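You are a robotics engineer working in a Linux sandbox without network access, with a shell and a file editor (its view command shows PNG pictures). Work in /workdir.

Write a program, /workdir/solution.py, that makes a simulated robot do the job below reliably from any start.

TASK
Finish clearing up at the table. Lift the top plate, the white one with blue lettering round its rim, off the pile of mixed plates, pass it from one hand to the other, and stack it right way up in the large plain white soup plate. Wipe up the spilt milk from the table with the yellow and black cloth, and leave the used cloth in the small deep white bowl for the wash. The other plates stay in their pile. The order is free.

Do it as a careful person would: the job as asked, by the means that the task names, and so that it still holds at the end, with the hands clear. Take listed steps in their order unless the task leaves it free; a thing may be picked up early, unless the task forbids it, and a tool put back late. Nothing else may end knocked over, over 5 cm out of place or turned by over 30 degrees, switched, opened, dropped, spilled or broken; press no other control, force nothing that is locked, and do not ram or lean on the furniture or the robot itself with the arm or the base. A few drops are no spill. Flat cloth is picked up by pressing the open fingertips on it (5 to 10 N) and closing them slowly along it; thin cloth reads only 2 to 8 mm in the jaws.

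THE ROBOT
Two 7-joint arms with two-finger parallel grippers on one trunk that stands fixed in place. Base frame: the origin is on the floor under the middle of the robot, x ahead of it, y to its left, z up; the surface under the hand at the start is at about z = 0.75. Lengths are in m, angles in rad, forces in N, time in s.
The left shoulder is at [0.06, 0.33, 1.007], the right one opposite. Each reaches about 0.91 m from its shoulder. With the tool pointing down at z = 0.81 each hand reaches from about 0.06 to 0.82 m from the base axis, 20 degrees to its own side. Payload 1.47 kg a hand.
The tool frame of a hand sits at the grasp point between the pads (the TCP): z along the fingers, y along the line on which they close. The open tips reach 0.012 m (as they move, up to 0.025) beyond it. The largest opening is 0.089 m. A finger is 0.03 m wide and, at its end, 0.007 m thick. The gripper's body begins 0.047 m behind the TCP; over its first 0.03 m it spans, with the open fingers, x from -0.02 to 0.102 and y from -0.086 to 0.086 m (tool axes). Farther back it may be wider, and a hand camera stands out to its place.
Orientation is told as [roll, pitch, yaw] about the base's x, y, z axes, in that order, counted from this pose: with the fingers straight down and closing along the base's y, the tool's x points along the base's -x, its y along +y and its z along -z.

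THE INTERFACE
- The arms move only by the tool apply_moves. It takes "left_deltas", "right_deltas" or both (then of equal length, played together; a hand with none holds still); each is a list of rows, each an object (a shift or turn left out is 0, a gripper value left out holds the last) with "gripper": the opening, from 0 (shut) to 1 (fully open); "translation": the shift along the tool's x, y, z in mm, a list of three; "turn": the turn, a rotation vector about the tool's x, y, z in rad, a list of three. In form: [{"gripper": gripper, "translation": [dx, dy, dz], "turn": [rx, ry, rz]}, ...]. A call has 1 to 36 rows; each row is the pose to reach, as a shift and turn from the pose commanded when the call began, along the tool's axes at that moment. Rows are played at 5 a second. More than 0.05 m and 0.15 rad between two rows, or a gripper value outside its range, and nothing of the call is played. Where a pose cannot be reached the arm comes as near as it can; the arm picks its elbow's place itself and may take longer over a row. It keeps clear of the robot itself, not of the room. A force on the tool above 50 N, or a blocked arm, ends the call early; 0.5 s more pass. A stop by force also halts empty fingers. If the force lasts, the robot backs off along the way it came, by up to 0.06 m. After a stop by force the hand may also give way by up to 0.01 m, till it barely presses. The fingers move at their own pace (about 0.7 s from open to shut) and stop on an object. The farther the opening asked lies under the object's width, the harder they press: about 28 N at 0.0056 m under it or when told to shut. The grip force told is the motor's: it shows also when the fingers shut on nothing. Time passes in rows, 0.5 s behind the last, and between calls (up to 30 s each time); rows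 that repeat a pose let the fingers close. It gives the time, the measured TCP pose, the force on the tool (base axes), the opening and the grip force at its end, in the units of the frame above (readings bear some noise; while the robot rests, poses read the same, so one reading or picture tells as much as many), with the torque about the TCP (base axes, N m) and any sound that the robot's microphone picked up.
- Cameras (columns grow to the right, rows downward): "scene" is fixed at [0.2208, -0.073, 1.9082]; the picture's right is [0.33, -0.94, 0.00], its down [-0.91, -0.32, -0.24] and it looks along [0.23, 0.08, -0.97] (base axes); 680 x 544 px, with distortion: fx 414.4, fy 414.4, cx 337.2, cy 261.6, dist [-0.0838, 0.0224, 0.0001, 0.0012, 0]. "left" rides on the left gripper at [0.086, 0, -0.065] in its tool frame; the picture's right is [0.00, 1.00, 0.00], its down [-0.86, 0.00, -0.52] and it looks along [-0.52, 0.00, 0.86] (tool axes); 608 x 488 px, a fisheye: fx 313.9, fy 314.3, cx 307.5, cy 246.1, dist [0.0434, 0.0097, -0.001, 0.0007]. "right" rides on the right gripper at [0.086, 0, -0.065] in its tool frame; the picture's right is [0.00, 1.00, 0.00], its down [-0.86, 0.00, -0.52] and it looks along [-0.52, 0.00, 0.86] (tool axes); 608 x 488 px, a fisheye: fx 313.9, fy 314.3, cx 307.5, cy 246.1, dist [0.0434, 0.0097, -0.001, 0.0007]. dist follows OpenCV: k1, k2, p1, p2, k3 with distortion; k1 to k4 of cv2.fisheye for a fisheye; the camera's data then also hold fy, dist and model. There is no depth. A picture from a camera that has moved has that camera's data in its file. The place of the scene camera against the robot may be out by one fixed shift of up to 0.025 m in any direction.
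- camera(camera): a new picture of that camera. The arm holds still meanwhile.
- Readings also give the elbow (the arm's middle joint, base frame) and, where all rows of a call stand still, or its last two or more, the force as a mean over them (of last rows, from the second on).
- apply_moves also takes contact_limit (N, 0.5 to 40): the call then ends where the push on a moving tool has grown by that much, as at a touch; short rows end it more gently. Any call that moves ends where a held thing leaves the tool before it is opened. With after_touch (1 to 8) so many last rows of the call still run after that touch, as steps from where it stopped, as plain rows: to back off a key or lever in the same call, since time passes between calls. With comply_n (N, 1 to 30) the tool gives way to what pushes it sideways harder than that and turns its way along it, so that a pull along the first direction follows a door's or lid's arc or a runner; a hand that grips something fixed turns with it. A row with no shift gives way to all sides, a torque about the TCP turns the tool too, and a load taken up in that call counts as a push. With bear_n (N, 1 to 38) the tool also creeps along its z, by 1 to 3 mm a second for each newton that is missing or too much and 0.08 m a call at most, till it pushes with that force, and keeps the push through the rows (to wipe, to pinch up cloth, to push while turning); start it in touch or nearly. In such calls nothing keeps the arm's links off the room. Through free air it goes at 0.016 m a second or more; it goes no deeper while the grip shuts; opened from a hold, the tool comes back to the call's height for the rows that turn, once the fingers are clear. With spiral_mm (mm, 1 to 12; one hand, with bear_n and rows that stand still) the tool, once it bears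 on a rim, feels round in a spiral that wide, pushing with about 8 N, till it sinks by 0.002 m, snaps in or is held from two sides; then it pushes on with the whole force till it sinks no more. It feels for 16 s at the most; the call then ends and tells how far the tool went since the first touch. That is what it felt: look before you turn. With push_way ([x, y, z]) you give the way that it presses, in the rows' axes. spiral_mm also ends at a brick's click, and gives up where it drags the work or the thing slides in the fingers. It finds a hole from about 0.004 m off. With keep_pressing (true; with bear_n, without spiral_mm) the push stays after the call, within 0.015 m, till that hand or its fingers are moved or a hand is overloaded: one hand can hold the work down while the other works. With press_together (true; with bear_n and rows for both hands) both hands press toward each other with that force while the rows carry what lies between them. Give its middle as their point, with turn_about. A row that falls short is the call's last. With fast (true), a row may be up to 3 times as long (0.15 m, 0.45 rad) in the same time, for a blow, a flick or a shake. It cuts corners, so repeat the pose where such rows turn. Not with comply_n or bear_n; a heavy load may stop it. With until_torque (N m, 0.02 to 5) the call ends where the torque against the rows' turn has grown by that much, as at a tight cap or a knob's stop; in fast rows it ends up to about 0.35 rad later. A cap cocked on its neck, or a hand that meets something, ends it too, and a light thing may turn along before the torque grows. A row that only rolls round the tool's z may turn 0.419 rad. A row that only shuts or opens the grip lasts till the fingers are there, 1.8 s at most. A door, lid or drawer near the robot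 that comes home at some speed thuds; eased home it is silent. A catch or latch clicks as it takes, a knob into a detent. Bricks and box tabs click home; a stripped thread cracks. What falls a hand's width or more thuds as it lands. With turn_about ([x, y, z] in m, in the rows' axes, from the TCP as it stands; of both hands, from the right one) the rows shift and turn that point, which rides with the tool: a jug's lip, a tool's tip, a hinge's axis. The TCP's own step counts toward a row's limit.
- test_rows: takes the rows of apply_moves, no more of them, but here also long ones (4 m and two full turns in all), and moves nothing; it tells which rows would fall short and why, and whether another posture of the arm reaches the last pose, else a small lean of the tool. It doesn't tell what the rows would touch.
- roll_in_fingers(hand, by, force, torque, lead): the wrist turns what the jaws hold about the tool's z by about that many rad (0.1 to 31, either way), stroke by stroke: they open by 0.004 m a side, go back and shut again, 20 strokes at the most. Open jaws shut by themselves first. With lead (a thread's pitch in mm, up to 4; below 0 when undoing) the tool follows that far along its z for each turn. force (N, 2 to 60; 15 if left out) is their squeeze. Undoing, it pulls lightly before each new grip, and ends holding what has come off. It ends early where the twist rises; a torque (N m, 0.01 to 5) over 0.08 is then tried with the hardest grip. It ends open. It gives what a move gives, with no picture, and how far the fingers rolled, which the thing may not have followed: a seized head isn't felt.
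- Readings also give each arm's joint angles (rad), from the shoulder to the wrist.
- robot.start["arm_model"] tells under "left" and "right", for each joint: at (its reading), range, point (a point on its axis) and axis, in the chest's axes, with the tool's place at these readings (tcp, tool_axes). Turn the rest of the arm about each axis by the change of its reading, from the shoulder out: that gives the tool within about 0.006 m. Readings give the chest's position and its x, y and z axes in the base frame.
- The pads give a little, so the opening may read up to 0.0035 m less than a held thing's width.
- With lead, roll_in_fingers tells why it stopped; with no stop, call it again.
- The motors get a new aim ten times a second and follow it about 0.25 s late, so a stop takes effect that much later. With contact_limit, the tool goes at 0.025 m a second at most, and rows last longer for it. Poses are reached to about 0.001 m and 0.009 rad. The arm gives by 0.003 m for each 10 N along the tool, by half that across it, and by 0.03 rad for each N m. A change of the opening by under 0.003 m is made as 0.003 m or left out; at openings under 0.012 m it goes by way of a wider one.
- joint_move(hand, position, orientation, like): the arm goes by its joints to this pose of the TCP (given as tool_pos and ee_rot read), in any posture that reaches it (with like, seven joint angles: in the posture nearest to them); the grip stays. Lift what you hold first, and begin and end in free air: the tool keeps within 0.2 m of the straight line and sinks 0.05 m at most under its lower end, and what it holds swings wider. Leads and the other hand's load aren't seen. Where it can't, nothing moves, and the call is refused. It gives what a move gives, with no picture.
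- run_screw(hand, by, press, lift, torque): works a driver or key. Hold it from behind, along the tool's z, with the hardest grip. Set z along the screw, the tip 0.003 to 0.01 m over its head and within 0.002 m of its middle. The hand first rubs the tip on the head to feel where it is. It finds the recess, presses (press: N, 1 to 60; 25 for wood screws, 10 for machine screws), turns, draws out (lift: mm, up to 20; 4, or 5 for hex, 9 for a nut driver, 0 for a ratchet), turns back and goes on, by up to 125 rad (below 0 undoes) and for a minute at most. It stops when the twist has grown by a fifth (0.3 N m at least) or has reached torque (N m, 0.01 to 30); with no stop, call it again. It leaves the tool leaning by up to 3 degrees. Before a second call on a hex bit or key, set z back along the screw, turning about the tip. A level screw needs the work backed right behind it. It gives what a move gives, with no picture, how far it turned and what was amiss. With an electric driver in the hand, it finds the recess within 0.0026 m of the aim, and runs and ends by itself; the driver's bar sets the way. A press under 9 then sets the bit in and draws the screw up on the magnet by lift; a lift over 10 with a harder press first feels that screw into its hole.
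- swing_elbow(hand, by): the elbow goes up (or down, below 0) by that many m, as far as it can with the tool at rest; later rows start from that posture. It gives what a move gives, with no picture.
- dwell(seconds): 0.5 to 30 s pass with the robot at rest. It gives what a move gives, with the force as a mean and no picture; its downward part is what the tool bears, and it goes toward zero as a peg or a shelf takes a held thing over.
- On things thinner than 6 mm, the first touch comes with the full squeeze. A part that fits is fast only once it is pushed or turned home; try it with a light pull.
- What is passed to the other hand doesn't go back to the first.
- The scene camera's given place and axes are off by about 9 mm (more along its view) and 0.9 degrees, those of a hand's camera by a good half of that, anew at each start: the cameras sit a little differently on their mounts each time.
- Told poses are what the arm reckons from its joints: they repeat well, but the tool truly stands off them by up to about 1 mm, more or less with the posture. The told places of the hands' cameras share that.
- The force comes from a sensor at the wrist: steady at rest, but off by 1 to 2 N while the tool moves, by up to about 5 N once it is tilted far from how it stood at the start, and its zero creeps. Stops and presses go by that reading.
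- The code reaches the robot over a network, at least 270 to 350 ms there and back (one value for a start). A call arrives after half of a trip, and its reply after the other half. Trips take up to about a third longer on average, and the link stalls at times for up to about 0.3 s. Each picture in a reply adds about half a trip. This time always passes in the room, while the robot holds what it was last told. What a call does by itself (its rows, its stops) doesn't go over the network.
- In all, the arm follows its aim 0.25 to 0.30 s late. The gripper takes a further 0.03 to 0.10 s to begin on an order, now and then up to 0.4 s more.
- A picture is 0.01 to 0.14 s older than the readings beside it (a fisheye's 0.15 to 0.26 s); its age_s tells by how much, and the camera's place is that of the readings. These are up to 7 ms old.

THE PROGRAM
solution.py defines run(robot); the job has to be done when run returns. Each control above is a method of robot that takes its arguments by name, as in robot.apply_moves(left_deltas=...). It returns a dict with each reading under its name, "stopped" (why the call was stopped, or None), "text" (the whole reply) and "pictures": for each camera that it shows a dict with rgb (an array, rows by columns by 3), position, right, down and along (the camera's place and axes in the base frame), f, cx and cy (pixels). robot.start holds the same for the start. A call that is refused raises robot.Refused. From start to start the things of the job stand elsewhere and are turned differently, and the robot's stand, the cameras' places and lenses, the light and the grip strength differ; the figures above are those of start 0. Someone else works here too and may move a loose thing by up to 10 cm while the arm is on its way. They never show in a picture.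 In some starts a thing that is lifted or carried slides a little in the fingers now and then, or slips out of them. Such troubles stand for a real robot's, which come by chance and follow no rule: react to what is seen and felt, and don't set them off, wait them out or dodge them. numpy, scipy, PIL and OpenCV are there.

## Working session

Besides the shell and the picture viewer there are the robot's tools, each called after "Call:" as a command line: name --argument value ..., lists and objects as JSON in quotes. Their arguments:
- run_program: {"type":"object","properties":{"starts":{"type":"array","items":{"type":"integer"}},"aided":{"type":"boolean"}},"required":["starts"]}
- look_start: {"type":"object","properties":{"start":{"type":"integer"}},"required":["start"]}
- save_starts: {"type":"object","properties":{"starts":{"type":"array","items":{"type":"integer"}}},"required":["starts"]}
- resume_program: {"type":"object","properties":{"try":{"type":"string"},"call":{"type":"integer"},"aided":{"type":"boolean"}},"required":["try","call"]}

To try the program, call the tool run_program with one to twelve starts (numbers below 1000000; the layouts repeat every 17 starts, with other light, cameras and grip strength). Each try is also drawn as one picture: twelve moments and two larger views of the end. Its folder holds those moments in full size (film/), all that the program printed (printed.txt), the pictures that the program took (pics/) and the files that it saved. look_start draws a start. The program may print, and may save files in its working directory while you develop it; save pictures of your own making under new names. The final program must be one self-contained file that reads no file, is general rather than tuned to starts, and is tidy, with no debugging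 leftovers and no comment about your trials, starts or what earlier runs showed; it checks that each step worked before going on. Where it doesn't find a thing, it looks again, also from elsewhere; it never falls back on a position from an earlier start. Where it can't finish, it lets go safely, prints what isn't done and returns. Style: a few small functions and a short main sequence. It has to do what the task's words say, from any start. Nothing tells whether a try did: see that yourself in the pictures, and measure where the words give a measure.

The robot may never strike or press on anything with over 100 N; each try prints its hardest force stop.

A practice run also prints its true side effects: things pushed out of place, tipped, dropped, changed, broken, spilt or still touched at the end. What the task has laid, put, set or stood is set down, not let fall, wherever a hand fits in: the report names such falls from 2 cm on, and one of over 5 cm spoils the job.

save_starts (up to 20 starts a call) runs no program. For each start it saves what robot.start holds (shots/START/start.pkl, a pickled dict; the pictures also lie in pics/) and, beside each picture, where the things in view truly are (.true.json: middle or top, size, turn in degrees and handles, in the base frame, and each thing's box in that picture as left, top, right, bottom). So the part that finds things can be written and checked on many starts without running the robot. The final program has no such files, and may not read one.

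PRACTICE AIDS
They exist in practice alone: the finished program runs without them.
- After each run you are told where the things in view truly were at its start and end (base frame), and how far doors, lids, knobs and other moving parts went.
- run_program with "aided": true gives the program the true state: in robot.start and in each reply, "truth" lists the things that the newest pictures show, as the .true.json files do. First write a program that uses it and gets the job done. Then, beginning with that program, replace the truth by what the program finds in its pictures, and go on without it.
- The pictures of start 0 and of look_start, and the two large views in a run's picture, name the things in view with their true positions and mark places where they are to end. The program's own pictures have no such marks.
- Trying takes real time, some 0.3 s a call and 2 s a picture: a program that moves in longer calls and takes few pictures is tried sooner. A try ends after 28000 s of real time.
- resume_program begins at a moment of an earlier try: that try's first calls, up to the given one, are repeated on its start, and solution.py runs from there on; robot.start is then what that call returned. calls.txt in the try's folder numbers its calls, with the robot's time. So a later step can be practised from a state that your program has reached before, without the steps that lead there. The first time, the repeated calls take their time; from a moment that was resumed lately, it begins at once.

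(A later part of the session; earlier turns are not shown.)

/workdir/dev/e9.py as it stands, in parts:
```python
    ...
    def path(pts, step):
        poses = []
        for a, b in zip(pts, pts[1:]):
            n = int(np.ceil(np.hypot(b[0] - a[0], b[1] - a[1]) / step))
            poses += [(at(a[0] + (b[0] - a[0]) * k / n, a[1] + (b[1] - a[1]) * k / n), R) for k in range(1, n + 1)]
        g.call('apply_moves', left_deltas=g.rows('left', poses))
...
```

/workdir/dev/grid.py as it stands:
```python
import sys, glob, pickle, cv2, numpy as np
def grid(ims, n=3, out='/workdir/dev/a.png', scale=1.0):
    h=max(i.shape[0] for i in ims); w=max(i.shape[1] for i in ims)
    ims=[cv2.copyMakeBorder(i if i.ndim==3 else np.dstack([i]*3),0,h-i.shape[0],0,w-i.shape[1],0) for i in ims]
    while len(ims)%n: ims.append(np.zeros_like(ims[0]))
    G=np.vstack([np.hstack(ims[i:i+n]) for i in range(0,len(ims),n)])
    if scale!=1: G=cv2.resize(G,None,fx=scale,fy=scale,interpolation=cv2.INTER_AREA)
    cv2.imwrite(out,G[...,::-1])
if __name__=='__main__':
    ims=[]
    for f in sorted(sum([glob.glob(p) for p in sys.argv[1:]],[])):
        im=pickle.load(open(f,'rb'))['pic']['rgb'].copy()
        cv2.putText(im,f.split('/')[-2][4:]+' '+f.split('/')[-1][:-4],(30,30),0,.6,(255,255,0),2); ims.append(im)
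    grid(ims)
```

Call:
run_program --starts '[13013,14014,15015,16016,17017,18018,19019,20020,21021,22022,23023,24024]'

```text
start 13013: the program ran to its end; ended at 196 s after 85 calls; force stops 0; side effects: none; picture: runs/024_start13013/film.png
truly, at the start (base frame, m): lettered plate middle [0.832, 0.237, 0.821], turned -90.0 degrees; large soup plate middle [0.84, -0.19, 0.769], turned 160.0 degrees; microfibre cloth middle [0.665, -0.287, 0.768], its own corners [[0.556, -0.254, 0.755], [0.665, -0.29, 0.753], [0.713, -0.327, 0.753], [0.667, -0.29, 0.791]], 31% lying open; cereal bowl middle [0.391, -0.449, 0.784], turned -167.0 degrees; hanging loop middle [0.704, -0.355, 0.753]
truly, at the end (base frame, m): lettered plate middle [0.835, -0.196, 0.776], turned -112.0 degrees; large soup plate middle [0.84, -0.19, 0.769], turned 160.0 degrees; microfibre cloth middle [0.392, -0.447, 0.791], its own corners [[0.329, -0.406, 0.838], [0.386, -0.448, 0.787], [0.409, -0.506, 0.797], [0.393, -0.433, 0.83]], 17% lying open; cereal bowl middle [0.391, -0.449, 0.784], turned -167.0 degrees; room door middle [1.068, -0.154, 1.002], turned to 0.0 degrees (shut 0.0, open 85.0); flowered plate middle [0.833, 0.236, 0.813], turned -79.0 degrees; door handle middle [1.068, 0.131, 1.03], turned to -0.0 degrees (shut 0.0, open 40.0); ribbed plate middle [0.832, 0.237, 0.806], turned -115.0 degrees; ribbed plate middle [0.831, 0.237, 0.8], turned -50.0 degrees; plastic plate middle [0.831, 0.239, 0.794], turned -90.0 degrees; glazed plate middle [0.831, 0.238, 0.784], turned -15.0 degrees; glazed plate middle [0.831, 0.238, 0.775], turned -70.0 degrees; small soup plate middle [0.832, 0.237, 0.766], turned -90.0 degrees
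truly, parts that move: room door turns from 0 (shut) to 85 (open) degrees: 0 at the start, 0 to 0 on the way, 0 at the end; door handle turns from 0 (shut) to 40 (open) degrees: -0 at the start, -0 to -0 on the way, -0 at the end
All done.

start 14014: the program ran to its end; ended at 204 s after 86 calls; force stops 0; side effects: none; picture: runs/024_start14014/film.png
truly, at the start (base frame, m): lettered plate middle [0.832, 0.337, 0.821], turned -90.0 degrees; large soup plate middle [0.84, -0.09, 0.769], turned 160.0 degrees; microfibre cloth middle [0.665, -0.187, 0.768], its own corners [[0.556, -0.154, 0.755], [0.665, -0.19, 0.753], [0.713, -0.227, 0.753], [0.667, -0.19, 0.791]], 31% lying open; cereal bowl middle [0.428, -0.218, 0.784], turned -15.0 degrees; hanging loop middle [0.704, -0.255, 0.753]
truly, at the end (base frame, m): lettered plate middle [0.837, -0.092, 0.776], turned -112.0 degrees; large soup plate middle [0.84, -0.09, 0.769], turned 160.0 degrees; microfibre cloth middle [0.43, -0.221, 0.791], its own corners [[0.364, -0.184, 0.835], [0.423, -0.22, 0.772], [0.45, -0.268, 0.794], [0.421, -0.217, 0.816]], 19% lying open; cereal bowl middle [0.428, -0.218, 0.784], turned -15.0 degrees; room door middle [1.068, -0.054, 1.002], turned to 0.0 degrees (shut 0.0, open 85.0); flowered plate middle [0.832, 0.336, 0.813], turned -78.0 degrees; ribbed plate middle [0.832, 0.337, 0.806], turned -115.0 degrees; door handle middle [1.068, 0.231, 1.03], turned to -0.0 degrees (shut 0.0, open 40.0); ribbed plate middle [0.831, 0.338, 0.8], turned -50.0 degrees; plastic plate middle [0.83, 0.339, 0.794], turned -90.0 degrees; glazed plate middle [0.831, 0.338, 0.784], turned -15.0 degrees; glazed plate middle [0.831, 0.338, 0.775], turned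 -70.0 degrees; small soup plate middle [0.832, 0.337, 0.766], turned -90.0 degrees
truly, parts that move: room door turns from 0 (shut) to 85 (open) degrees: 0 at the start, 0 to 0 on the way, 0 at the end; door handle turns from 0 (shut) to 40 (open) degrees: -0 at the start, -0 to -0 on the way, -0 at the end
All done.

start 15015: the program ran to its end; ended at 201 s after 85 calls; force stops 0; side effects: none; picture: runs/024_start15015/film.png
truly, at the start (base frame, m): lettered plate middle [0.832, 0.437, 0.821], turned -90.0 degrees; large soup plate middle [0.84, 0.01, 0.769], turned 160.0 degrees; microfibre cloth middle [0.665, -0.087, 0.768], its own corners [[0.556, -0.054, 0.755], [0.665, -0.09, 0.753], [0.713, -0.127, 0.753], [0.667, -0.09, 0.791]], 31% lying open; cereal bowl middle [0.352, -0.267, 0.784], turned -90.0 degrees; hanging loop middle [0.704, -0.155, 0.753]
truly, at the end (base frame, m): lettered plate middle [0.834, -0.002, 0.777], turned -112.0 degrees; large soup plate middle [0.84, 0.01, 0.769], turned 160.0 degrees; microfibre cloth middle [0.356, -0.267, 0.791], its own corners [[0.291, -0.225, 0.839], [0.353, -0.266, 0.774], [0.375, -0.315, 0.793], [0.35, -0.262, 0.821]], 19% lying open; cereal bowl middle [0.352, -0.267, 0.784], turned -90.0 degrees; room door middle [1.068, 0.046, 1.002], turned to 0.0 degrees (shut 0.0, open 85.0); flowered plate middle [0.834, 0.437, 0.813], turned -78.0 degrees; ribbed plate middle [0.833, 0.437, 0.806], turned -115.0 degrees; ribbed plate middle [0.832, 0.438, 0.8], turned -50.0 degrees; door handle middle [1.068, 0.331, 1.03], turned to -0.0 degrees (shut 0.0, open 40.0); plastic plate middle [0.831, 0.439, 0.794], turned -90.0 degrees; glazed plate middle [0.831,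 0.438, 0.784], turned -15.0 degrees; glazed plate middle [0.831, 0.438, 0.775], turned -70.0 degrees; small soup plate middle [0.832, 0.437, 0.766], turned -90.0 degrees
truly, parts that move: room door turns from 0 (shut) to 85 (open) degrees: 0 at the start, 0 to 0 on the way, 0 at the end; door handle turns from 0 (shut) to 40 (open) degrees: -0 at the start, -0 to -0 on the way, -0 at the end
All done.

start 16016: the program ran to its end; ended at 203 s after 87 calls; force stops 0; side effects: none; picture: runs/024_start16016/film.png
truly, at the start (base frame, m): lettered plate middle [0.832, 0.287, 0.821], turned -90.0 degrees; large soup plate middle [0.84, -0.14, 0.769], turned 160.0 degrees; microfibre cloth middle [0.665, -0.237, 0.768], its own corners [[0.556, -0.204, 0.755], [0.665, -0.24, 0.753], [0.713, -0.277, 0.753], [0.667, -0.24, 0.791]], 31% lying open; cereal bowl middle [0.326, -0.264, 0.784], turned -130.0 degrees; hanging loop middle [0.704, -0.305, 0.753]
truly, at the end (base frame, m): lettered plate middle [0.838, -0.148, 0.776], turned -109.0 degrees; large soup plate middle [0.84, -0.141, 0.769], turned 160.0 degrees; microfibre cloth middle [0.321, -0.269, 0.792], its own corners [[0.259, -0.284, 0.826], [0.344, -0.318, 0.784], [0.37, -0.305, 0.793], [0.307, -0.236, 0.825]], 19% lying open; cereal bowl middle [0.326, -0.265, 0.784], turned -130.0 degrees; room door middle [1.068, -0.104, 1.002], turned to 0.0 degrees (shut 0.0, open 85.0); flowered plate middle [0.833, 0.286, 0.813], turned -78.0 degrees; door handle middle [1.068, 0.181, 1.03], turned to -0.0 degrees (shut 0.0, open 40.0); ribbed plate middle [0.832, 0.287, 0.806], turned -115.0 degrees; ribbed plate middle [0.831, 0.287, 0.8], turned -50.0 degrees; plastic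 plate middle [0.831, 0.289, 0.794], turned -90.0 degrees; glazed plate middle [0.831, 0.288, 0.784], turned -15.0 degrees; glazed plate middle [0.831, 0.288, 0.775], turned -70.0 degrees; small soup plate middle [0.832, 0.287, 0.766], turned -90.0 degrees
truly, parts that move: room door turns from 0 (shut) to 85 (open) degrees: 0 at the start, 0 to 0 on the way, 0 at the end; door handle turns from 0 (shut) to 40 (open) degrees: -0 at the start, -0 to -0 on the way, -0 at the end
All done.

start 17017: the program ran to its end; ended at 207 s after 85 calls; force stops 0; side effects: none; picture: runs/024_start17017/film.png
truly, at the start (base frame, m): lettered plate middle [0.832, 0.438, 0.821], turned -90.0 degrees; large soup plate middle [0.84, 0.01, 0.769], turned 160.0 degrees; microfibre cloth middle [0.665, -0.086, 0.768], its own corners [[0.556, -0.054, 0.755], [0.665, -0.09, 0.753], [0.713, -0.127, 0.753], [0.667, -0.09, 0.791]], 31% lying open; cereal bowl middle [0.331, -0.302, 0.784], turned -108.0 degrees; hanging loop middle [0.704, -0.154, 0.753]
truly, at the end (base frame, m): lettered plate middle [0.839, 0.003, 0.776], turned -113.0 degrees; large soup plate middle [0.839, 0.01, 0.769], turned 161.0 degrees; microfibre cloth middle [0.332, -0.297, 0.791], its own corners [[0.338, -0.237, 0.82], [0.325, -0.296, 0.78], [0.366, -0.355, 0.803], [0.329, -0.29, 0.825]], 19% lying open; cereal bowl middle [0.331, -0.302, 0.784], turned -108.0 degrees; room door middle [1.068, 0.047, 1.002], turned to 0.0 degrees (shut 0.0, open 85.0); flowered plate middle [0.833, 0.437, 0.813], turned -78.0 degrees; ribbed plate middle [0.833, 0.437, 0.806], turned -115.0 degrees; ribbed plate middle [0.832, 0.438, 0.8], turned -50.0 degrees; door handle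 middle [1.068, 0.332, 1.03], turned to -0.0 degrees (shut 0.0, open 40.0); plastic plate middle [0.831, 0.439, 0.794], turned -90.0 degrees; glazed plate middle [0.831, 0.438, 0.784], turned -15.0 degrees; glazed plate middle [0.831, 0.438, 0.775], turned -70.0 degrees; small soup plate middle [0.832, 0.437, 0.766], turned -90.0 degrees
truly, parts that move: room door turns from 0 (shut) to 85 (open) degrees: 0 at the start, 0 to 0 on the way, 0 at the end; door handle turns from 0 (shut) to 40 (open) degrees: -0 at the start, -0 to -0 on the way, -0 at the end
All done.

start 18018: the program ran to its end; ended at 206 s after 85 calls; force stops 0; side effects: none; picture: runs/024_start18018/film.png
truly, at the start (base frame, m): lettered plate middle [0.832, 0.387, 0.821], turned -90.0 degrees; large soup plate middle [0.84, -0.04, 0.769], turned 160.0 degrees; microfibre cloth middle [0.665, -0.137, 0.768], its own corners [[0.556, -0.104, 0.755], [0.665, -0.14, 0.753], [0.713, -0.177, 0.753], [0.667, -0.14, 0.791]], 31% lying open; cereal bowl middle [0.356, -0.308, 0.784], turned -115.0 degrees; hanging loop middle [0.704, -0.205, 0.753]
truly, at the end (base frame, m): lettered plate middle [0.84, -0.042, 0.776], turned -112.0 degrees; large soup plate middle [0.84, -0.04, 0.769], turned 160.0 degrees; microfibre cloth middle [0.358, -0.306, 0.79], its own corners [[0.32, -0.246, 0.833], [0.353, -0.304, 0.781], [0.358, -0.36, 0.803], [0.355, -0.301, 0.825]], 18% lying open; cereal bowl middle [0.356, -0.308, 0.784], turned -115.0 degrees; room door middle [1.068, -0.004, 1.002], turned to 0.0 degrees (shut 0.0, open 85.0); flowered plate middle [0.833, 0.386, 0.813], turned -79.0 degrees; ribbed plate middle [0.832, 0.387, 0.806], turned -115.0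 degrees; door handle middle [1.068, 0.281, 1.03], turned to -0.0 degrees (shut 0.0, open 40.0); ribbed plate middle [0.831, 0.387, 0.8], turned -50.0 degrees; plastic plate middle [0.831, 0.389, 0.794], turned -90.0 degrees; glazed plate middle [0.831, 0.388, 0.784], turned -15.0 degrees; glazed plate middle [0.831, 0.388, 0.775], turned -70.0 degrees; small soup plate middle [0.832, 0.387, 0.766], turned -90.0 degrees
truly, parts that move: room door turns from 0 (shut) to 85 (open) degrees: 0 at the start, 0 to 0 on the way, 0 at the end; door handle turns from 0 (shut) to 40 (open) degrees: -0 at the start, -0 to -0 on the way, -0 at the end
All done.

start 19019: the program ran to its end; ended at 196 s after 85 calls; force stops 0; side effects: none; picture: runs/024_start19019/film.png
truly, at the start (base frame, m): lettered plate middle [0.882, 0.287, 0.821], turned -90.0 degrees; large soup plate middle [0.89, -0.14, 0.769], turned 160.0 degrees; microfibre cloth middle [0.715, -0.237, 0.768], its own corners [[0.606, -0.204, 0.755], [0.715, -0.24, 0.753], [0.763, -0.277, 0.753], [0.717, -0.24, 0.791]], 31% lying open; cereal bowl middle [0.5, -0.333, 0.784], turned -151.0 degrees; hanging loop middle [0.754, -0.305, 0.753]
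truly, at the end (base frame, m): lettered plate middle [0.891, -0.134, 0.776], turned -112.0 degrees; large soup plate middle [0.89, -0.14, 0.769], turned 160.0 degrees; microfibre cloth middle [0.499, -0.331, 0.79], its own corners [[0.441, -0.276, 0.847], [0.492, -0.332, 0.777], [0.53, -0.385, 0.798], [0.493, -0.322, 0.823]], 19% lying open; cereal bowl middle [0.5, -0.333, 0.784], turned -151.0 degrees; room door middle [1.118, -0.104, 1.002], turned to 0.0 degrees (shut 0.0, open 85.0); flowered plate middle [0.882, 0.286, 0.813], turned -78.0 degrees; hanging loop middle [0.512, -0.389, 0.795]; ribbed plate middle [0.881, 0.287, 0.806], turned -115.0 degrees; door handle middle [1.118, 0.181, 1.03], turned to -0.0 degrees (shut 0.0, open 40.0); ribbed plate middle [0.881, 0.288, 0.8], turned -50.0 degrees; plastic plate middle [0.88, 0.289, 0.794], turned -90.0 degrees; glazed plate middle [0.881, 0.288, 0.784], turned -15.0 degrees; glazed plate middle [0.881, 0.288, 0.775], turned -70.0 degrees; small soup plate middle [0.882, 0.287, 0.766], turned -90.0 degrees
truly, parts that move: room door turns from 0 (shut) to 85 (open) degrees: 0 at the start, 0 to 0 on the way, 0 at the end; door handle turns from 0 (shut) to 40 (open) degrees: -0 at the start, -0 to -0 on the way, -0 at the end
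All done.

start 20020: the program ran to its end; ended at 198 s after 85 calls; force stops 0; side effects: none; picture: runs/024_start20020/film.png
truly, at the start (base frame, m): lettered plate middle [0.832, 0.238, 0.821], turned -90.0 degrees; large soup plate middle [0.84, -0.19, 0.769], turned 160.0 degrees; microfibre cloth middle [0.665, -0.286, 0.768], its own corners [[0.556, -0.254, 0.755], [0.665, -0.29, 0.753], [0.713, -0.327, 0.753], [0.667, -0.29, 0.791]], 31% lying open; cereal bowl middle [0.31, -0.465, 0.784], turned -173.0 degrees; hanging loop middle [0.704, -0.354, 0.753]
truly, at the end (base frame, m): lettered plate middle [0.839, -0.197, 0.776], turned -111.0 degrees; large soup plate middle [0.84, -0.19, 0.769], turned 160.0 degrees; microfibre cloth middle [0.315, -0.463, 0.79], its own corners [[0.256, -0.414, 0.839], [0.312, -0.462, 0.783], [0.327, -0.525, 0.8], [0.312, -0.456, 0.824]], 18% lying open; cereal bowl middle [0.31, -0.465, 0.784], turned -173.0 degrees; room door middle [1.068, -0.153, 1.002], turned to 0.0 degrees (shut 0.0, open 85.0); door handle middle [1.068, 0.132, 1.03], turned to -0.0 degrees (shut 0.0, open 40.0); flowered plate middle [0.833, 0.236, 0.813], turned -78.0 degrees; ribbed plate middle [0.832, 0.237, 0.806], turned -115.0 degrees; ribbed plate middle [0.831, 0.238, 0.8], turned -50.0 degrees; plastic plate middle [0.831, 0.239, 0.794], turned -90.0 degrees; glazed plate middle [0.831, 0.238, 0.784], turned -15.0 degrees; glazed plate middle [0.831, 0.238, 0.775], turned -70.0 degrees; small soup plate middle [0.832, 0.237, 0.766], turned -90.0 degrees
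truly, parts that move: room door turns from 0 (shut) to 85 (open) degrees: 0 at the start, 0 to 0 on the way, 0 at the end; door handle turns from 0 (shut) to 40 (open) degrees: -0 at the start, -0 to -0 on the way, -0 at the end
All done.

start 21021: the program ran to its end; ended at 196 s after 85 calls; force stops 0; side effects: none; picture: runs/024_start21021/film.png
truly, at the start (base frame, m): lettered plate middle [0.832, 0.337, 0.821], turned -90.0 degrees; large soup plate middle [0.84, -0.09, 0.769], turned 160.0 degrees; microfibre cloth middle [0.665, -0.187, 0.768], its own corners [[0.556, -0.154, 0.755], [0.665, -0.19, 0.753], [0.713, -0.227, 0.753], [0.667, -0.19, 0.791]], 31% lying open; cereal bowl middle [0.358, -0.274, 0.784], turned -175.0 degrees; hanging loop middle [0.704, -0.255, 0.753]
truly, at the end (base frame, m): lettered plate middle [0.838, -0.094, 0.776], turned -111.0 degrees; large soup plate middle [0.84, -0.09, 0.769], turned 160.0 degrees; microfibre cloth middle [0.357, -0.271, 0.79], its own corners [[0.31, -0.209, 0.843], [0.349, -0.27, 0.777], [0.373, -0.316, 0.806], [0.352, -0.266, 0.825]], 19% lying open; cereal bowl middle [0.358, -0.274, 0.784], turned -175.0 degrees; room door middle [1.068, -0.054, 1.002], turned to 0.0 degrees (shut 0.0, open 85.0); flowered plate middle [0.833, 0.336, 0.813], turned -79.0 degrees; ribbed plate middle [0.832, 0.337, 0.806], turned -116.0 degrees; door handle middle [1.068, 0.231, 1.03], turned to -0.0 degrees (shut 0.0, open 40.0); ribbed plate middle [0.831, 0.337, 0.8], turned -51.0 degrees; plastic plate middle [0.831, 0.339, 0.794], turned -90.0 degrees; glazed plate middle [0.831, 0.338, 0.784], turned -15.0 degrees; glazed plate middle [0.831, 0.338, 0.775], turned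 -70.0 degrees; small soup plate middle [0.832, 0.337, 0.766], turned -90.0 degrees
truly, parts that move: room door turns from 0 (shut) to 85 (open) degrees: 0 at the start, 0 to 0 on the way, 0 at the end; door handle turns from 0 (shut) to 40 (open) degrees: -0 at the start, -0 to -0 on the way, -0 at the end
All done.

start 22022: the program ran to its end; ended at 202 s after 91 calls; force stops 0; side effects: none; picture: runs/024_start22022/film.png
truly, at the start (base frame, m): lettered plate middle [0.832, 0.387, 0.821], turned -90.0 degrees; large soup plate middle [0.84, -0.04, 0.769], turned 160.0 degrees; microfibre cloth middle [0.665, -0.137, 0.768], its own corners [[0.556, -0.104, 0.755], [0.665, -0.14, 0.753], [0.713, -0.177, 0.753], [0.667, -0.14, 0.791]], 31% lying open; cereal bowl middle [0.327, -0.378, 0.784], turned 76.0 degrees; hanging loop middle [0.704, -0.205, 0.753]
truly, at the end (base frame, m): lettered plate middle [0.838, -0.047, 0.776], turned -113.0 degrees; large soup plate middle [0.84, -0.04, 0.769], turned 160.0 degrees; microfibre cloth middle [0.335, -0.378, 0.792], its own corners [[0.294, -0.322, 0.809], [0.335, -0.379, 0.784], [0.336, -0.44, 0.799], [0.334, -0.369, 0.827]], 18% lying open; cereal bowl middle [0.327, -0.378, 0.784], turned 76.0 degrees; room door middle [1.068, -0.004, 1.002], turned to 0.0 degrees (shut 0.0, open 85.0); flowered plate middle [0.833, 0.386, 0.813], turned -79.0 degrees; ribbed plate middle [0.832, 0.387, 0.806], turned -115.0 degrees; door handle middle [1.068, 0.281, 1.03], turned to -0.0 degrees (shut 0.0, open 40.0); ribbed plate middle [0.831, 0.387, 0.8], turned -50.0 degrees; plastic plate middle [0.831, 0.389, 0.794], turned -90.0 degrees; glazed plate middle [0.831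, 0.388, 0.784], turned -15.0 degrees; glazed plate middle [0.831, 0.388, 0.775], turned -70.0 degrees; small soup plate middle [0.832, 0.387, 0.766], turned -90.0 degrees
truly, parts that move: room door turns from 0 (shut) to 85 (open) degrees: 0 at the start, 0 to 0 on the way, 0 at the end; door handle turns from 0 (shut) to 40 (open) degrees: -0 at the start, -0 to -0 on the way, -0 at the end
All done.

start 23023: the program ran to its end; ended at 198 s after 85 calls; force stops 0; side effects: none; picture: runs/024_start23023/film.png
truly, at the start (base frame, m): lettered plate middle [0.832, 0.238, 0.821], turned -90.0 degrees; large soup plate middle [0.84, -0.19, 0.769], turned 160.0 degrees; microfibre cloth middle [0.665, -0.286, 0.768], its own corners [[0.556, -0.254, 0.755], [0.665, -0.29, 0.753], [0.713, -0.327, 0.753], [0.667, -0.29, 0.791]], 31% lying open; cereal bowl middle [0.374, -0.306, 0.784], turned -44.0 degrees; hanging loop middle [0.704, -0.354, 0.753]
truly, at the end (base frame, m): lettered plate middle [0.839, -0.195, 0.776], turned -111.0 degrees; large soup plate middle [0.84, -0.19, 0.769], turned 160.0 degrees; microfibre cloth middle [0.375, -0.304, 0.791], its own corners [[0.325, -0.248, 0.839], [0.37, -0.304, 0.781], [0.397, -0.354, 0.794], [0.37, -0.299, 0.824]], 19% lying open; cereal bowl middle [0.374, -0.306, 0.784], turned -44.0 degrees; room door middle [1.068, -0.153, 1.002], turned to 0.0 degrees (shut 0.0, open 85.0); flowered plate middle [0.833, 0.236, 0.813], turned -78.0 degrees; door handle middle [1.068, 0.132, 1.03], turned to -0.0 degrees (shut 0.0, open 40.0); ribbed plate middle [0.832, 0.237, 0.806], turned -115.0 degrees; ribbed plate middle [0.831, 0.237, 0.8], turned -50.0 degrees; plastic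 plate middle [0.831, 0.239, 0.794], turned -90.0 degrees; glazed plate middle [0.831, 0.238, 0.784], turned -15.0 degrees; glazed plate middle [0.831, 0.238, 0.775], turned -70.0 degrees; small soup plate middle [0.832, 0.237, 0.766], turned -90.0 degrees
truly, parts that move: room door turns from 0 (shut) to 85 (open) degrees: 0 at the start, 0 to 0 on the way, 0 at the end; door handle turns from 0 (shut) to 40 (open) degrees: -0 at the start, -0 to -0 on the way, -0 at the end
All done.

start 24024: the program ran to its end; ended at 199 s after 85 calls; force stops 0; side effects: none; picture: runs/024_start24024/film.png
truly, at the start (base frame, m): lettered plate middle [0.832, 0.437, 0.821], turned -90.0 degrees; large soup plate middle [0.84, 0.01, 0.769], turned 160.0 degrees; microfibre cloth middle [0.665, -0.087, 0.768], its own corners [[0.556, -0.054, 0.755], [0.665, -0.09, 0.753], [0.713, -0.127, 0.753], [0.667, -0.09, 0.791]], 31% lying open; cereal bowl middle [0.377, -0.32, 0.784], turned -32.0 degrees; hanging loop middle [0.704, -0.155, 0.753]
truly, at the end (base frame, m): lettered plate middle [0.837, 0.005, 0.776], turned -112.0 degrees; large soup plate middle [0.84, 0.01, 0.769], turned 160.0 degrees; microfibre cloth middle [0.379, -0.32, 0.79], its own corners [[0.312, -0.287, 0.835], [0.375, -0.317, 0.78], [0.406, -0.374, 0.797], [0.375, -0.312, 0.825]], 18% lying open; cereal bowl middle [0.377, -0.32, 0.784], turned -32.0 degrees; room door middle [1.068, 0.046, 1.002], turned to 0.0 degrees (shut 0.0, open 85.0); flowered plate middle [0.832, 0.437, 0.813], turned -78.0 degrees; ribbed plate middle [0.831, 0.437, 0.806], turned -115.0 degrees; ribbed plate middle [0.83, 0.438, 0.8], turned -50.0 degrees; door handle middle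 [1.068, 0.331, 1.03], turned to -0.0 degrees (shut 0.0, open 40.0); plastic plate middle [0.831, 0.439, 0.794], turned -90.0 degrees; glazed plate middle [0.831, 0.438, 0.784], turned -15.0 degrees; glazed plate middle [0.831, 0.438, 0.775], turned -70.0 degrees; small soup plate middle [0.832, 0.437, 0.766], turned -90.0 degrees
truly, parts that move: room door turns from 0 (shut) to 85 (open) degrees: 0 at the start, 0 to 0 on the way, 0 at the end; door handle turns from 0 (shut) to 40 (open) degrees: -0 at the start, -0 to -0 on the way, -0 at the end
All done.
```

```bash
cd /workdir; ls runs/024_start13013 runs/024_start13013/pics runs/024_start13013/film; cat runs/024_start13013/calls.txt | cut -c1-110 | head -100; cat dev/gridn.py; cat dev/milk.py
```

```text
runs/024_start13013:
calls.txt
film
film.png
pics
printed.txt
solution.py

runs/024_start13013/film:
00_0s.png
01_14s.png
02_29s.png
03_50s.png
04_63s.png
05_86s.png
06_97s.png
07_112s.png
08_126s.png
09_148s.png
10_169s.png
11_196s.png

runs/024_start13013/pics:
000_left.json
000_left.png
000_right.json
000_right.png
000_scene.json
000_scene.png
003_scene.json
003_scene.png
008_right.json
008_right.png
011_right.json
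011_right.png
012_right.json
012_right.png
015_right.json
015_right.png
017_right.json
017_right.png
024_left.json
024_left.png
035_left.json
035_left.png
038_left.json
038_left.png
040_left.json
040_left.png
047_right.json
047_right.png
050_right.json
050_right.png
056_scene.json
056_scene.png
061_left.json
061_left.png
063_right.json
063_right.png
066_left.json
066_left.png
068_left.json
068_left.png
081_right.json
081_right.png
096_right.json
096_right.png
097_left.json
097_left.png
103_left.json
103_left.png
110_left.json
110_left.png
1 1.5 s apply_moves
2 3.4 s apply_moves
3 3.7 s camera
4 8.9 s joint_move
5 11.4 s joint_move
6 13.7 s apply_moves
7 14.0 s camera
8 17.7 s apply_moves
9 18.0 s camera
10 18.6 s camera
11 21.2 s apply_moves
12 21.5 s camera
13 23.1 s apply_moves
14 23.4 s camera
15 25.0 s apply_moves
16 28.8 s apply_moves
17 35.0 s apply_moves
18 38.7 s apply_moves
19 39.0 s camera
20 42.6 s apply_moves
21 46.3 s apply_moves
22 49.6 s apply_moves
23 56.0 s apply_moves
24 62.5 s apply_moves
25 66.2 s apply_moves
26 66.5 s camera
27 71.1 s apply_moves
28 71.4 s camera
29 73.3 s apply_moves
30 73.6 s camera
31 80.5 s apply_moves
32 82.2 s apply_moves
33 85.6 s apply_moves
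34 87.1 s apply_moves
35 87.4 s camera
36 90.9 s apply_moves
37 91.2 s camera
38 94.2 s apply_moves
39 95.3 s apply_moves
40 97.0 s apply_moves
41 100.0 s apply_moves
42 100.3 s camera
43 103.3 s joint_move
44 105.8 s joint_move
45 107.5 s apply_moves
46 107.8 s camera
47 110.3 s apply_moves
48 110.6 s camera
49 111.9 s apply_moves
50 112.2 s camera
51 114.5 s apply_moves
52 114.8 s camera
53 117.0 s apply_moves
54 118.9 s apply_moves
55 122.8 s apply_moves
56 125.7 s apply_moves
57 129.8 s apply_moves
58 131.4 s apply_moves
59 133.3 s apply_moves
60 136.9 s apply_moves
61 140.0 s apply_moves
62 140.3 s camera
63 141.9 s apply_moves
64 145.4 s apply_moves
65 148.3 s apply_moves
66 150.5 s apply_moves
67 152.2 s apply_moves
68 154.4 s apply_moves
69 157.4 s apply_moves
70 159.1 s apply_moves
71 165.2 s apply_moves
72 168.8 s apply_moves
73 169.1 s camera
74 169.6 s camera
75 171.6 s apply_moves
76 175.6 s apply_moves
77 180.8 s apply_moves
78 182.1 s apply_moves
79 182.4 s camera
80 184.3 s apply_moves
81 188.5 s apply_moves
82 191.6 s apply_moves
83 194.1 s apply_moves
84 195.1 s apply_moves
85 195.4 s camera
import sys,glob,pickle,cv2
sys.path.insert(0,'/workdir/dev')
from grid import grid
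n=int(sys.argv[1]); sc=float(sys.argv[2]); ims=[]
for f in sum([sorted(glob.glob(p)) for p in sys.argv[3:]],[]):
    im=pickle.load(open(f,'rb'))['pic']['rgb'].copy() if f.endswith('pkl') else cv2.imread(f)[...,::-1].copy()
    d=f.split('/')
    cv2.putText(im,d[1][4:]+' '+d[-1][:-4],(20,40),0,0.55/sc,(255,255,0),2); ims.append(im)
grid(ims,n,scale=sc); print(len(ims))
import sys; sys.path.insert(0,'dev')
import glob,re,pickle,cv2,numpy as np
from grid import grid
ims=[]
for run in sorted(glob.glob(f'runs/{sys.argv[1]}*')):
    tr=open(run+'/trace.txt').read()
    n=int(re.findall(r'^(\d+) picture right check',tr,re.M)[-1])
    im=pickle.load(open(f'{run}/c{n:03d}_right.pkl','rb'))['pic']['rgb'][90:400,120:500].copy()
    cv2.putText(im,run[9:],(5,20),0,.6,(255,255,0),2); ims.append(im)
    held=[[float(v) for v in m.split(',')] for m in re.findall(r'find_held_plate -> \[(.*?)\]',tr)]
    g=re.findall(r'grip<hook_plate.* g=([0-9.]+)',tr)
    print(run[9:],'grip',g,'sag',[round(np.degrees(np.hypot(*h[3:]))) for h in held],'fixq',re.findall(r'q([0-9.]+)',tr)[-2:], 'None:',re.findall(r'(\w+) -> None',tr))
grid(ims,4)
```

View /workdir/runs/024_start22022/film.png

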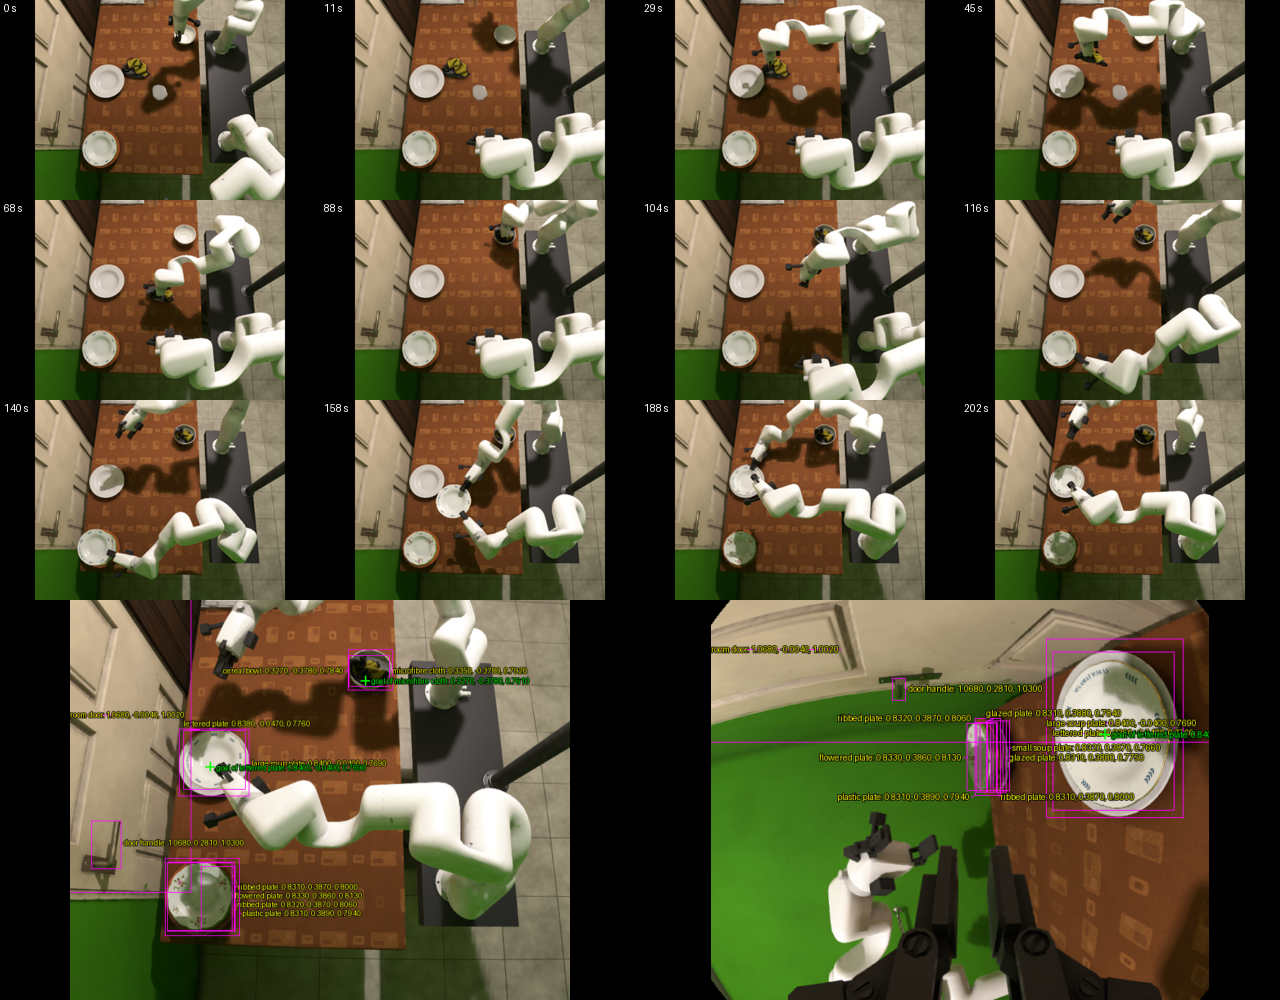

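```bash
cd /workdir; cat > dev/final_check.py <<'EOF'
import sys,glob,os,cv2,numpy as np
sys.path.insert(0,'dev')
from grid import grid
mode=sys.argv[2]
ims=[]
for run in sorted(glob.glob(f'runs/{sys.argv[1]}*')):
    names=sorted(os.path.basename(p) for p in glob.glob(run+'/pics/*.png'))
    names=[n for n in names if not n.startswith('000')]
    scenes=[i for i,n in enumerate(names) if 'scene' in n]
    before=[n for n in names[:scenes[-1]] if 'right' in n]
    print(run[9:],' '.join(n[:5] for n in names))
    if mode=='milk': pick=[before[2],before[-1]]
    elif mode=='bowl': pick=[before[-2],names[-1]]
    for n in pick:
        im=cv2.imread(f'{run}/pics/{n}')[...,::-1].copy()
        if 'right' in n: im=im[60:400,110:510].copy()
        else: im=cv2.resize(im,(400,340))
        cv2.putText(im,run[14:]+' '+n[:-4],(5,24),0,.8,(255,255,0),2); ims.append(im)
grid(ims,6,scale=0.65)
EOF
python dev/final_check.py 024 milk; cp dev/a.png dev/milk24.png; python dev/final_check.py 024 bowl >/dev/null; cp dev/a.png dev/bowl24.png
```

```text
start13013 003_s 008_r 011_r 012_r 015_r 017_r 024_l 035_l 038_l 040_l 047_r 050_r 056_s 061_l 063_r 066_l 068_l 081_r 096_r 097_l 103_l 110_l
start14014 005_s 010_r 013_r 014_r 016_r 019_r 026_l 036_l 039_l 041_l 048_r 050_r 057_s 062_l 065_r 067_l 069_l 083_r 097_r 098_l 104_l 111_l
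start15015 004_s 009_r 012_r 013_r 015_r 018_r 025_l 035_l 038_l 040_l 047_r 050_r 056_s 061_l 064_r 066_l 068_l 082_r 096_r 097_l 103_l 110_l
start16016 003_s 008_r 011_r 012_r 014_r 017_r 024_l 035_l 038_l 040_l 047_r 049_r 056_s 061_l 062_s 063_l 065_r 067_l 070_l 083_r 097_r 098_l 104_l 111_l
start17017 004_s 009_r 012_r 013_r 015_r 018_r 025_l 036_l 039_l 041_l 048_r 051_r 057_s 062_l 065_r 067_l 069_l 083_r 097_r 098_l 104_l 111_l
start18018 004_s 009_r 012_r 013_r 015_r 018_r 025_l 036_l 039_l 041_l 048_r 051_r 057_s 062_l 065_r 067_l 069_l 082_r 097_r 098_l 104_l 111_l
start19019 003_s 008_r 011_r 012_r 014_r 017_r 024_l 035_l 038_l 040_l 047_r 049_r 056_s 061_l 063_r 066_l 068_l 082_r 096_r 097_l 103_l 110_l
start20020 003_s 008_r 011_r 012_r 015_r 017_r 024_l 034_l 037_l 039_l 046_r 049_r 055_s 060_l 062_r 065_l 067_l 081_r 095_r 096_l 102_l 109_l
start21021 004_s 009_r 012_r 013_r 015_r 018_r 025_l 036_l 039_l 041_l 048_r 050_r 057_s 062_l 065_r 067_l 069_l 082_r 097_r 098_l 104_l 111_l
start22022 003_s 008_r 009_s 011_r 012_l 014_r 017_r 018_r 020_r 023_r 030_l 040_l 043_l 045_l 052_r 055_r 061_s 066_l 068_r 070_l 073_l 086_r 100_r 101_l 107_l 114_l
start23023 003_s 009_r 011_r 012_r 015_r 017_r 024_l 035_l 038_l 040_l 047_r 049_r 056_s 061_l 063_r 066_l 068_l 081_r 096_r 097_l 103_l 110_l
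start24024 003_s 008_r 011_r 012_r 014_r 017_r 024_l 034_l 037_l 039_l 046_r 048_r 055_s 060_l 063_r 065_l 067_l 081_r 095_r 096_l 102_l 109_l
```

View /workdir/dev/milk24.png

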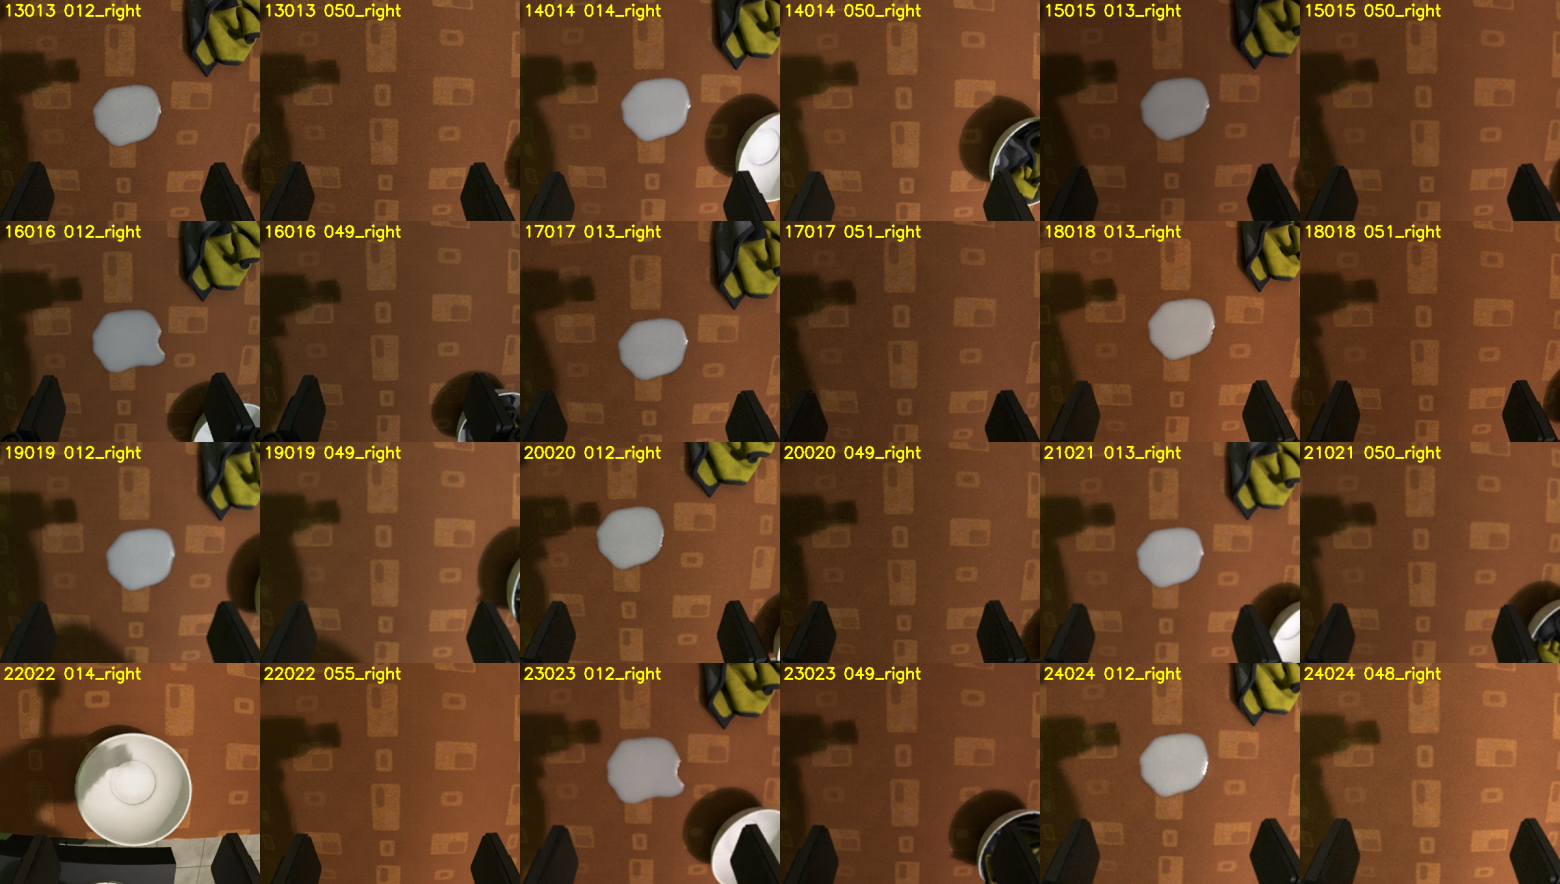

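View /workdir/dev/bowl24.png

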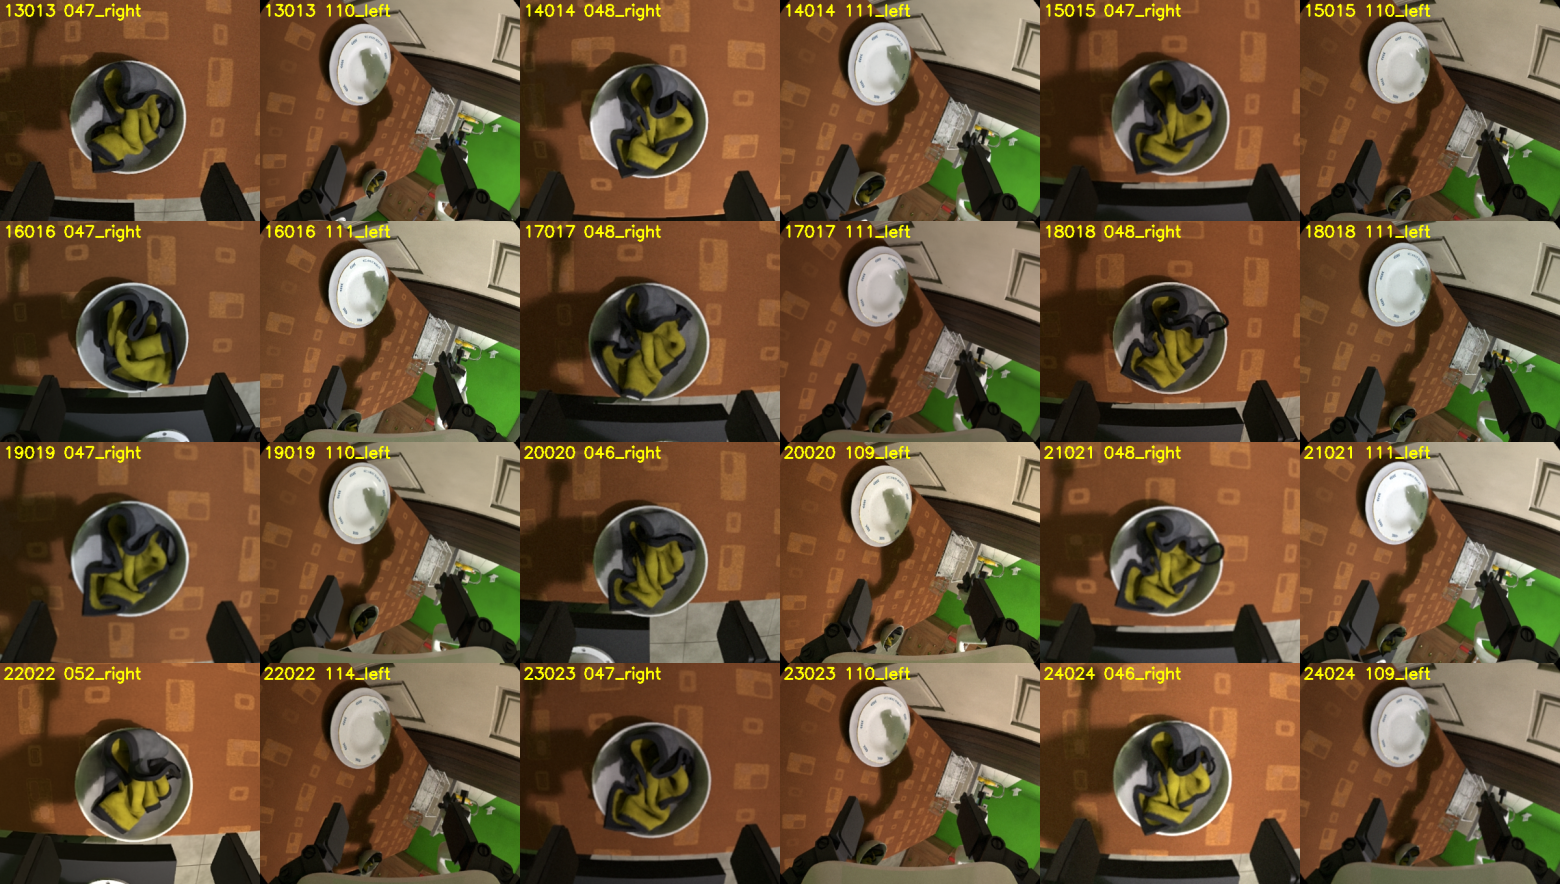

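```bash
cd /workdir; python dev/gridn.py 4 0.6 runs/024_start22022/pics/003_scene.png runs/024_start22022/pics/008_right.png runs/024_start22022/pics/009_scene.png runs/024_start22022/pics/011_right.png runs/024_start22022/pics/012_left.png runs/024_start22022/pics/014_right.png runs/024_start16016/pics/056_scene.png runs/024_start16016/pics/061_left.png runs/024_start16016/pics/062_scene.png runs/024_start16016/pics/063_left.png; cat runs/024_start22022/pics/008_right.json; sed -n 1,16p runs/024_start22022/calls.txt; sed -n 40,52p runs/024_start16016/calls.txt
```

```text
10
{"position": [0.3912, -0.4143, 1.0676], "right": [-0.0038, -1.0, 0.0026], "down": [-0.9705, 0.0044, 0.2409], "along": [-0.241, -0.0017, -0.9705], "f": 313.9, "cx": 307.5, "cy": 246.1, "fy": 314.3, "dist": [0.0434, 0.0097, -0.001, 0.0007], "model": "fisheye", "age_s": 0.26}1 2.5 s apply_moves
2 4.7 s apply_moves
3 5.0 s camera
4 8.7 s joint_move
5 11.3 s joint_move
6 13.9 s apply_moves
7 14.2 s camera
8 14.9 s camera
9 16.2 s apply_moves
10 16.4 s camera
11 17.1 s camera
12 18.6 s apply_moves
13 18.9 s camera
14 22.9 s apply_moves
15 23.2 s camera
16 23.9 s camera
40 99.7 s apply_moves
41 102.9 s apply_moves
42 103.3 s camera
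43 106.7 s joint_move
44 109.2 s joint_move
45 111.1 s apply_moves
46 111.4 s camera
47 112.1 s camera
48 112.9 s camera
49 115.3 s apply_moves
50 115.6 s camera
51 116.9 s apply_moves
52 117.2 s camera
```

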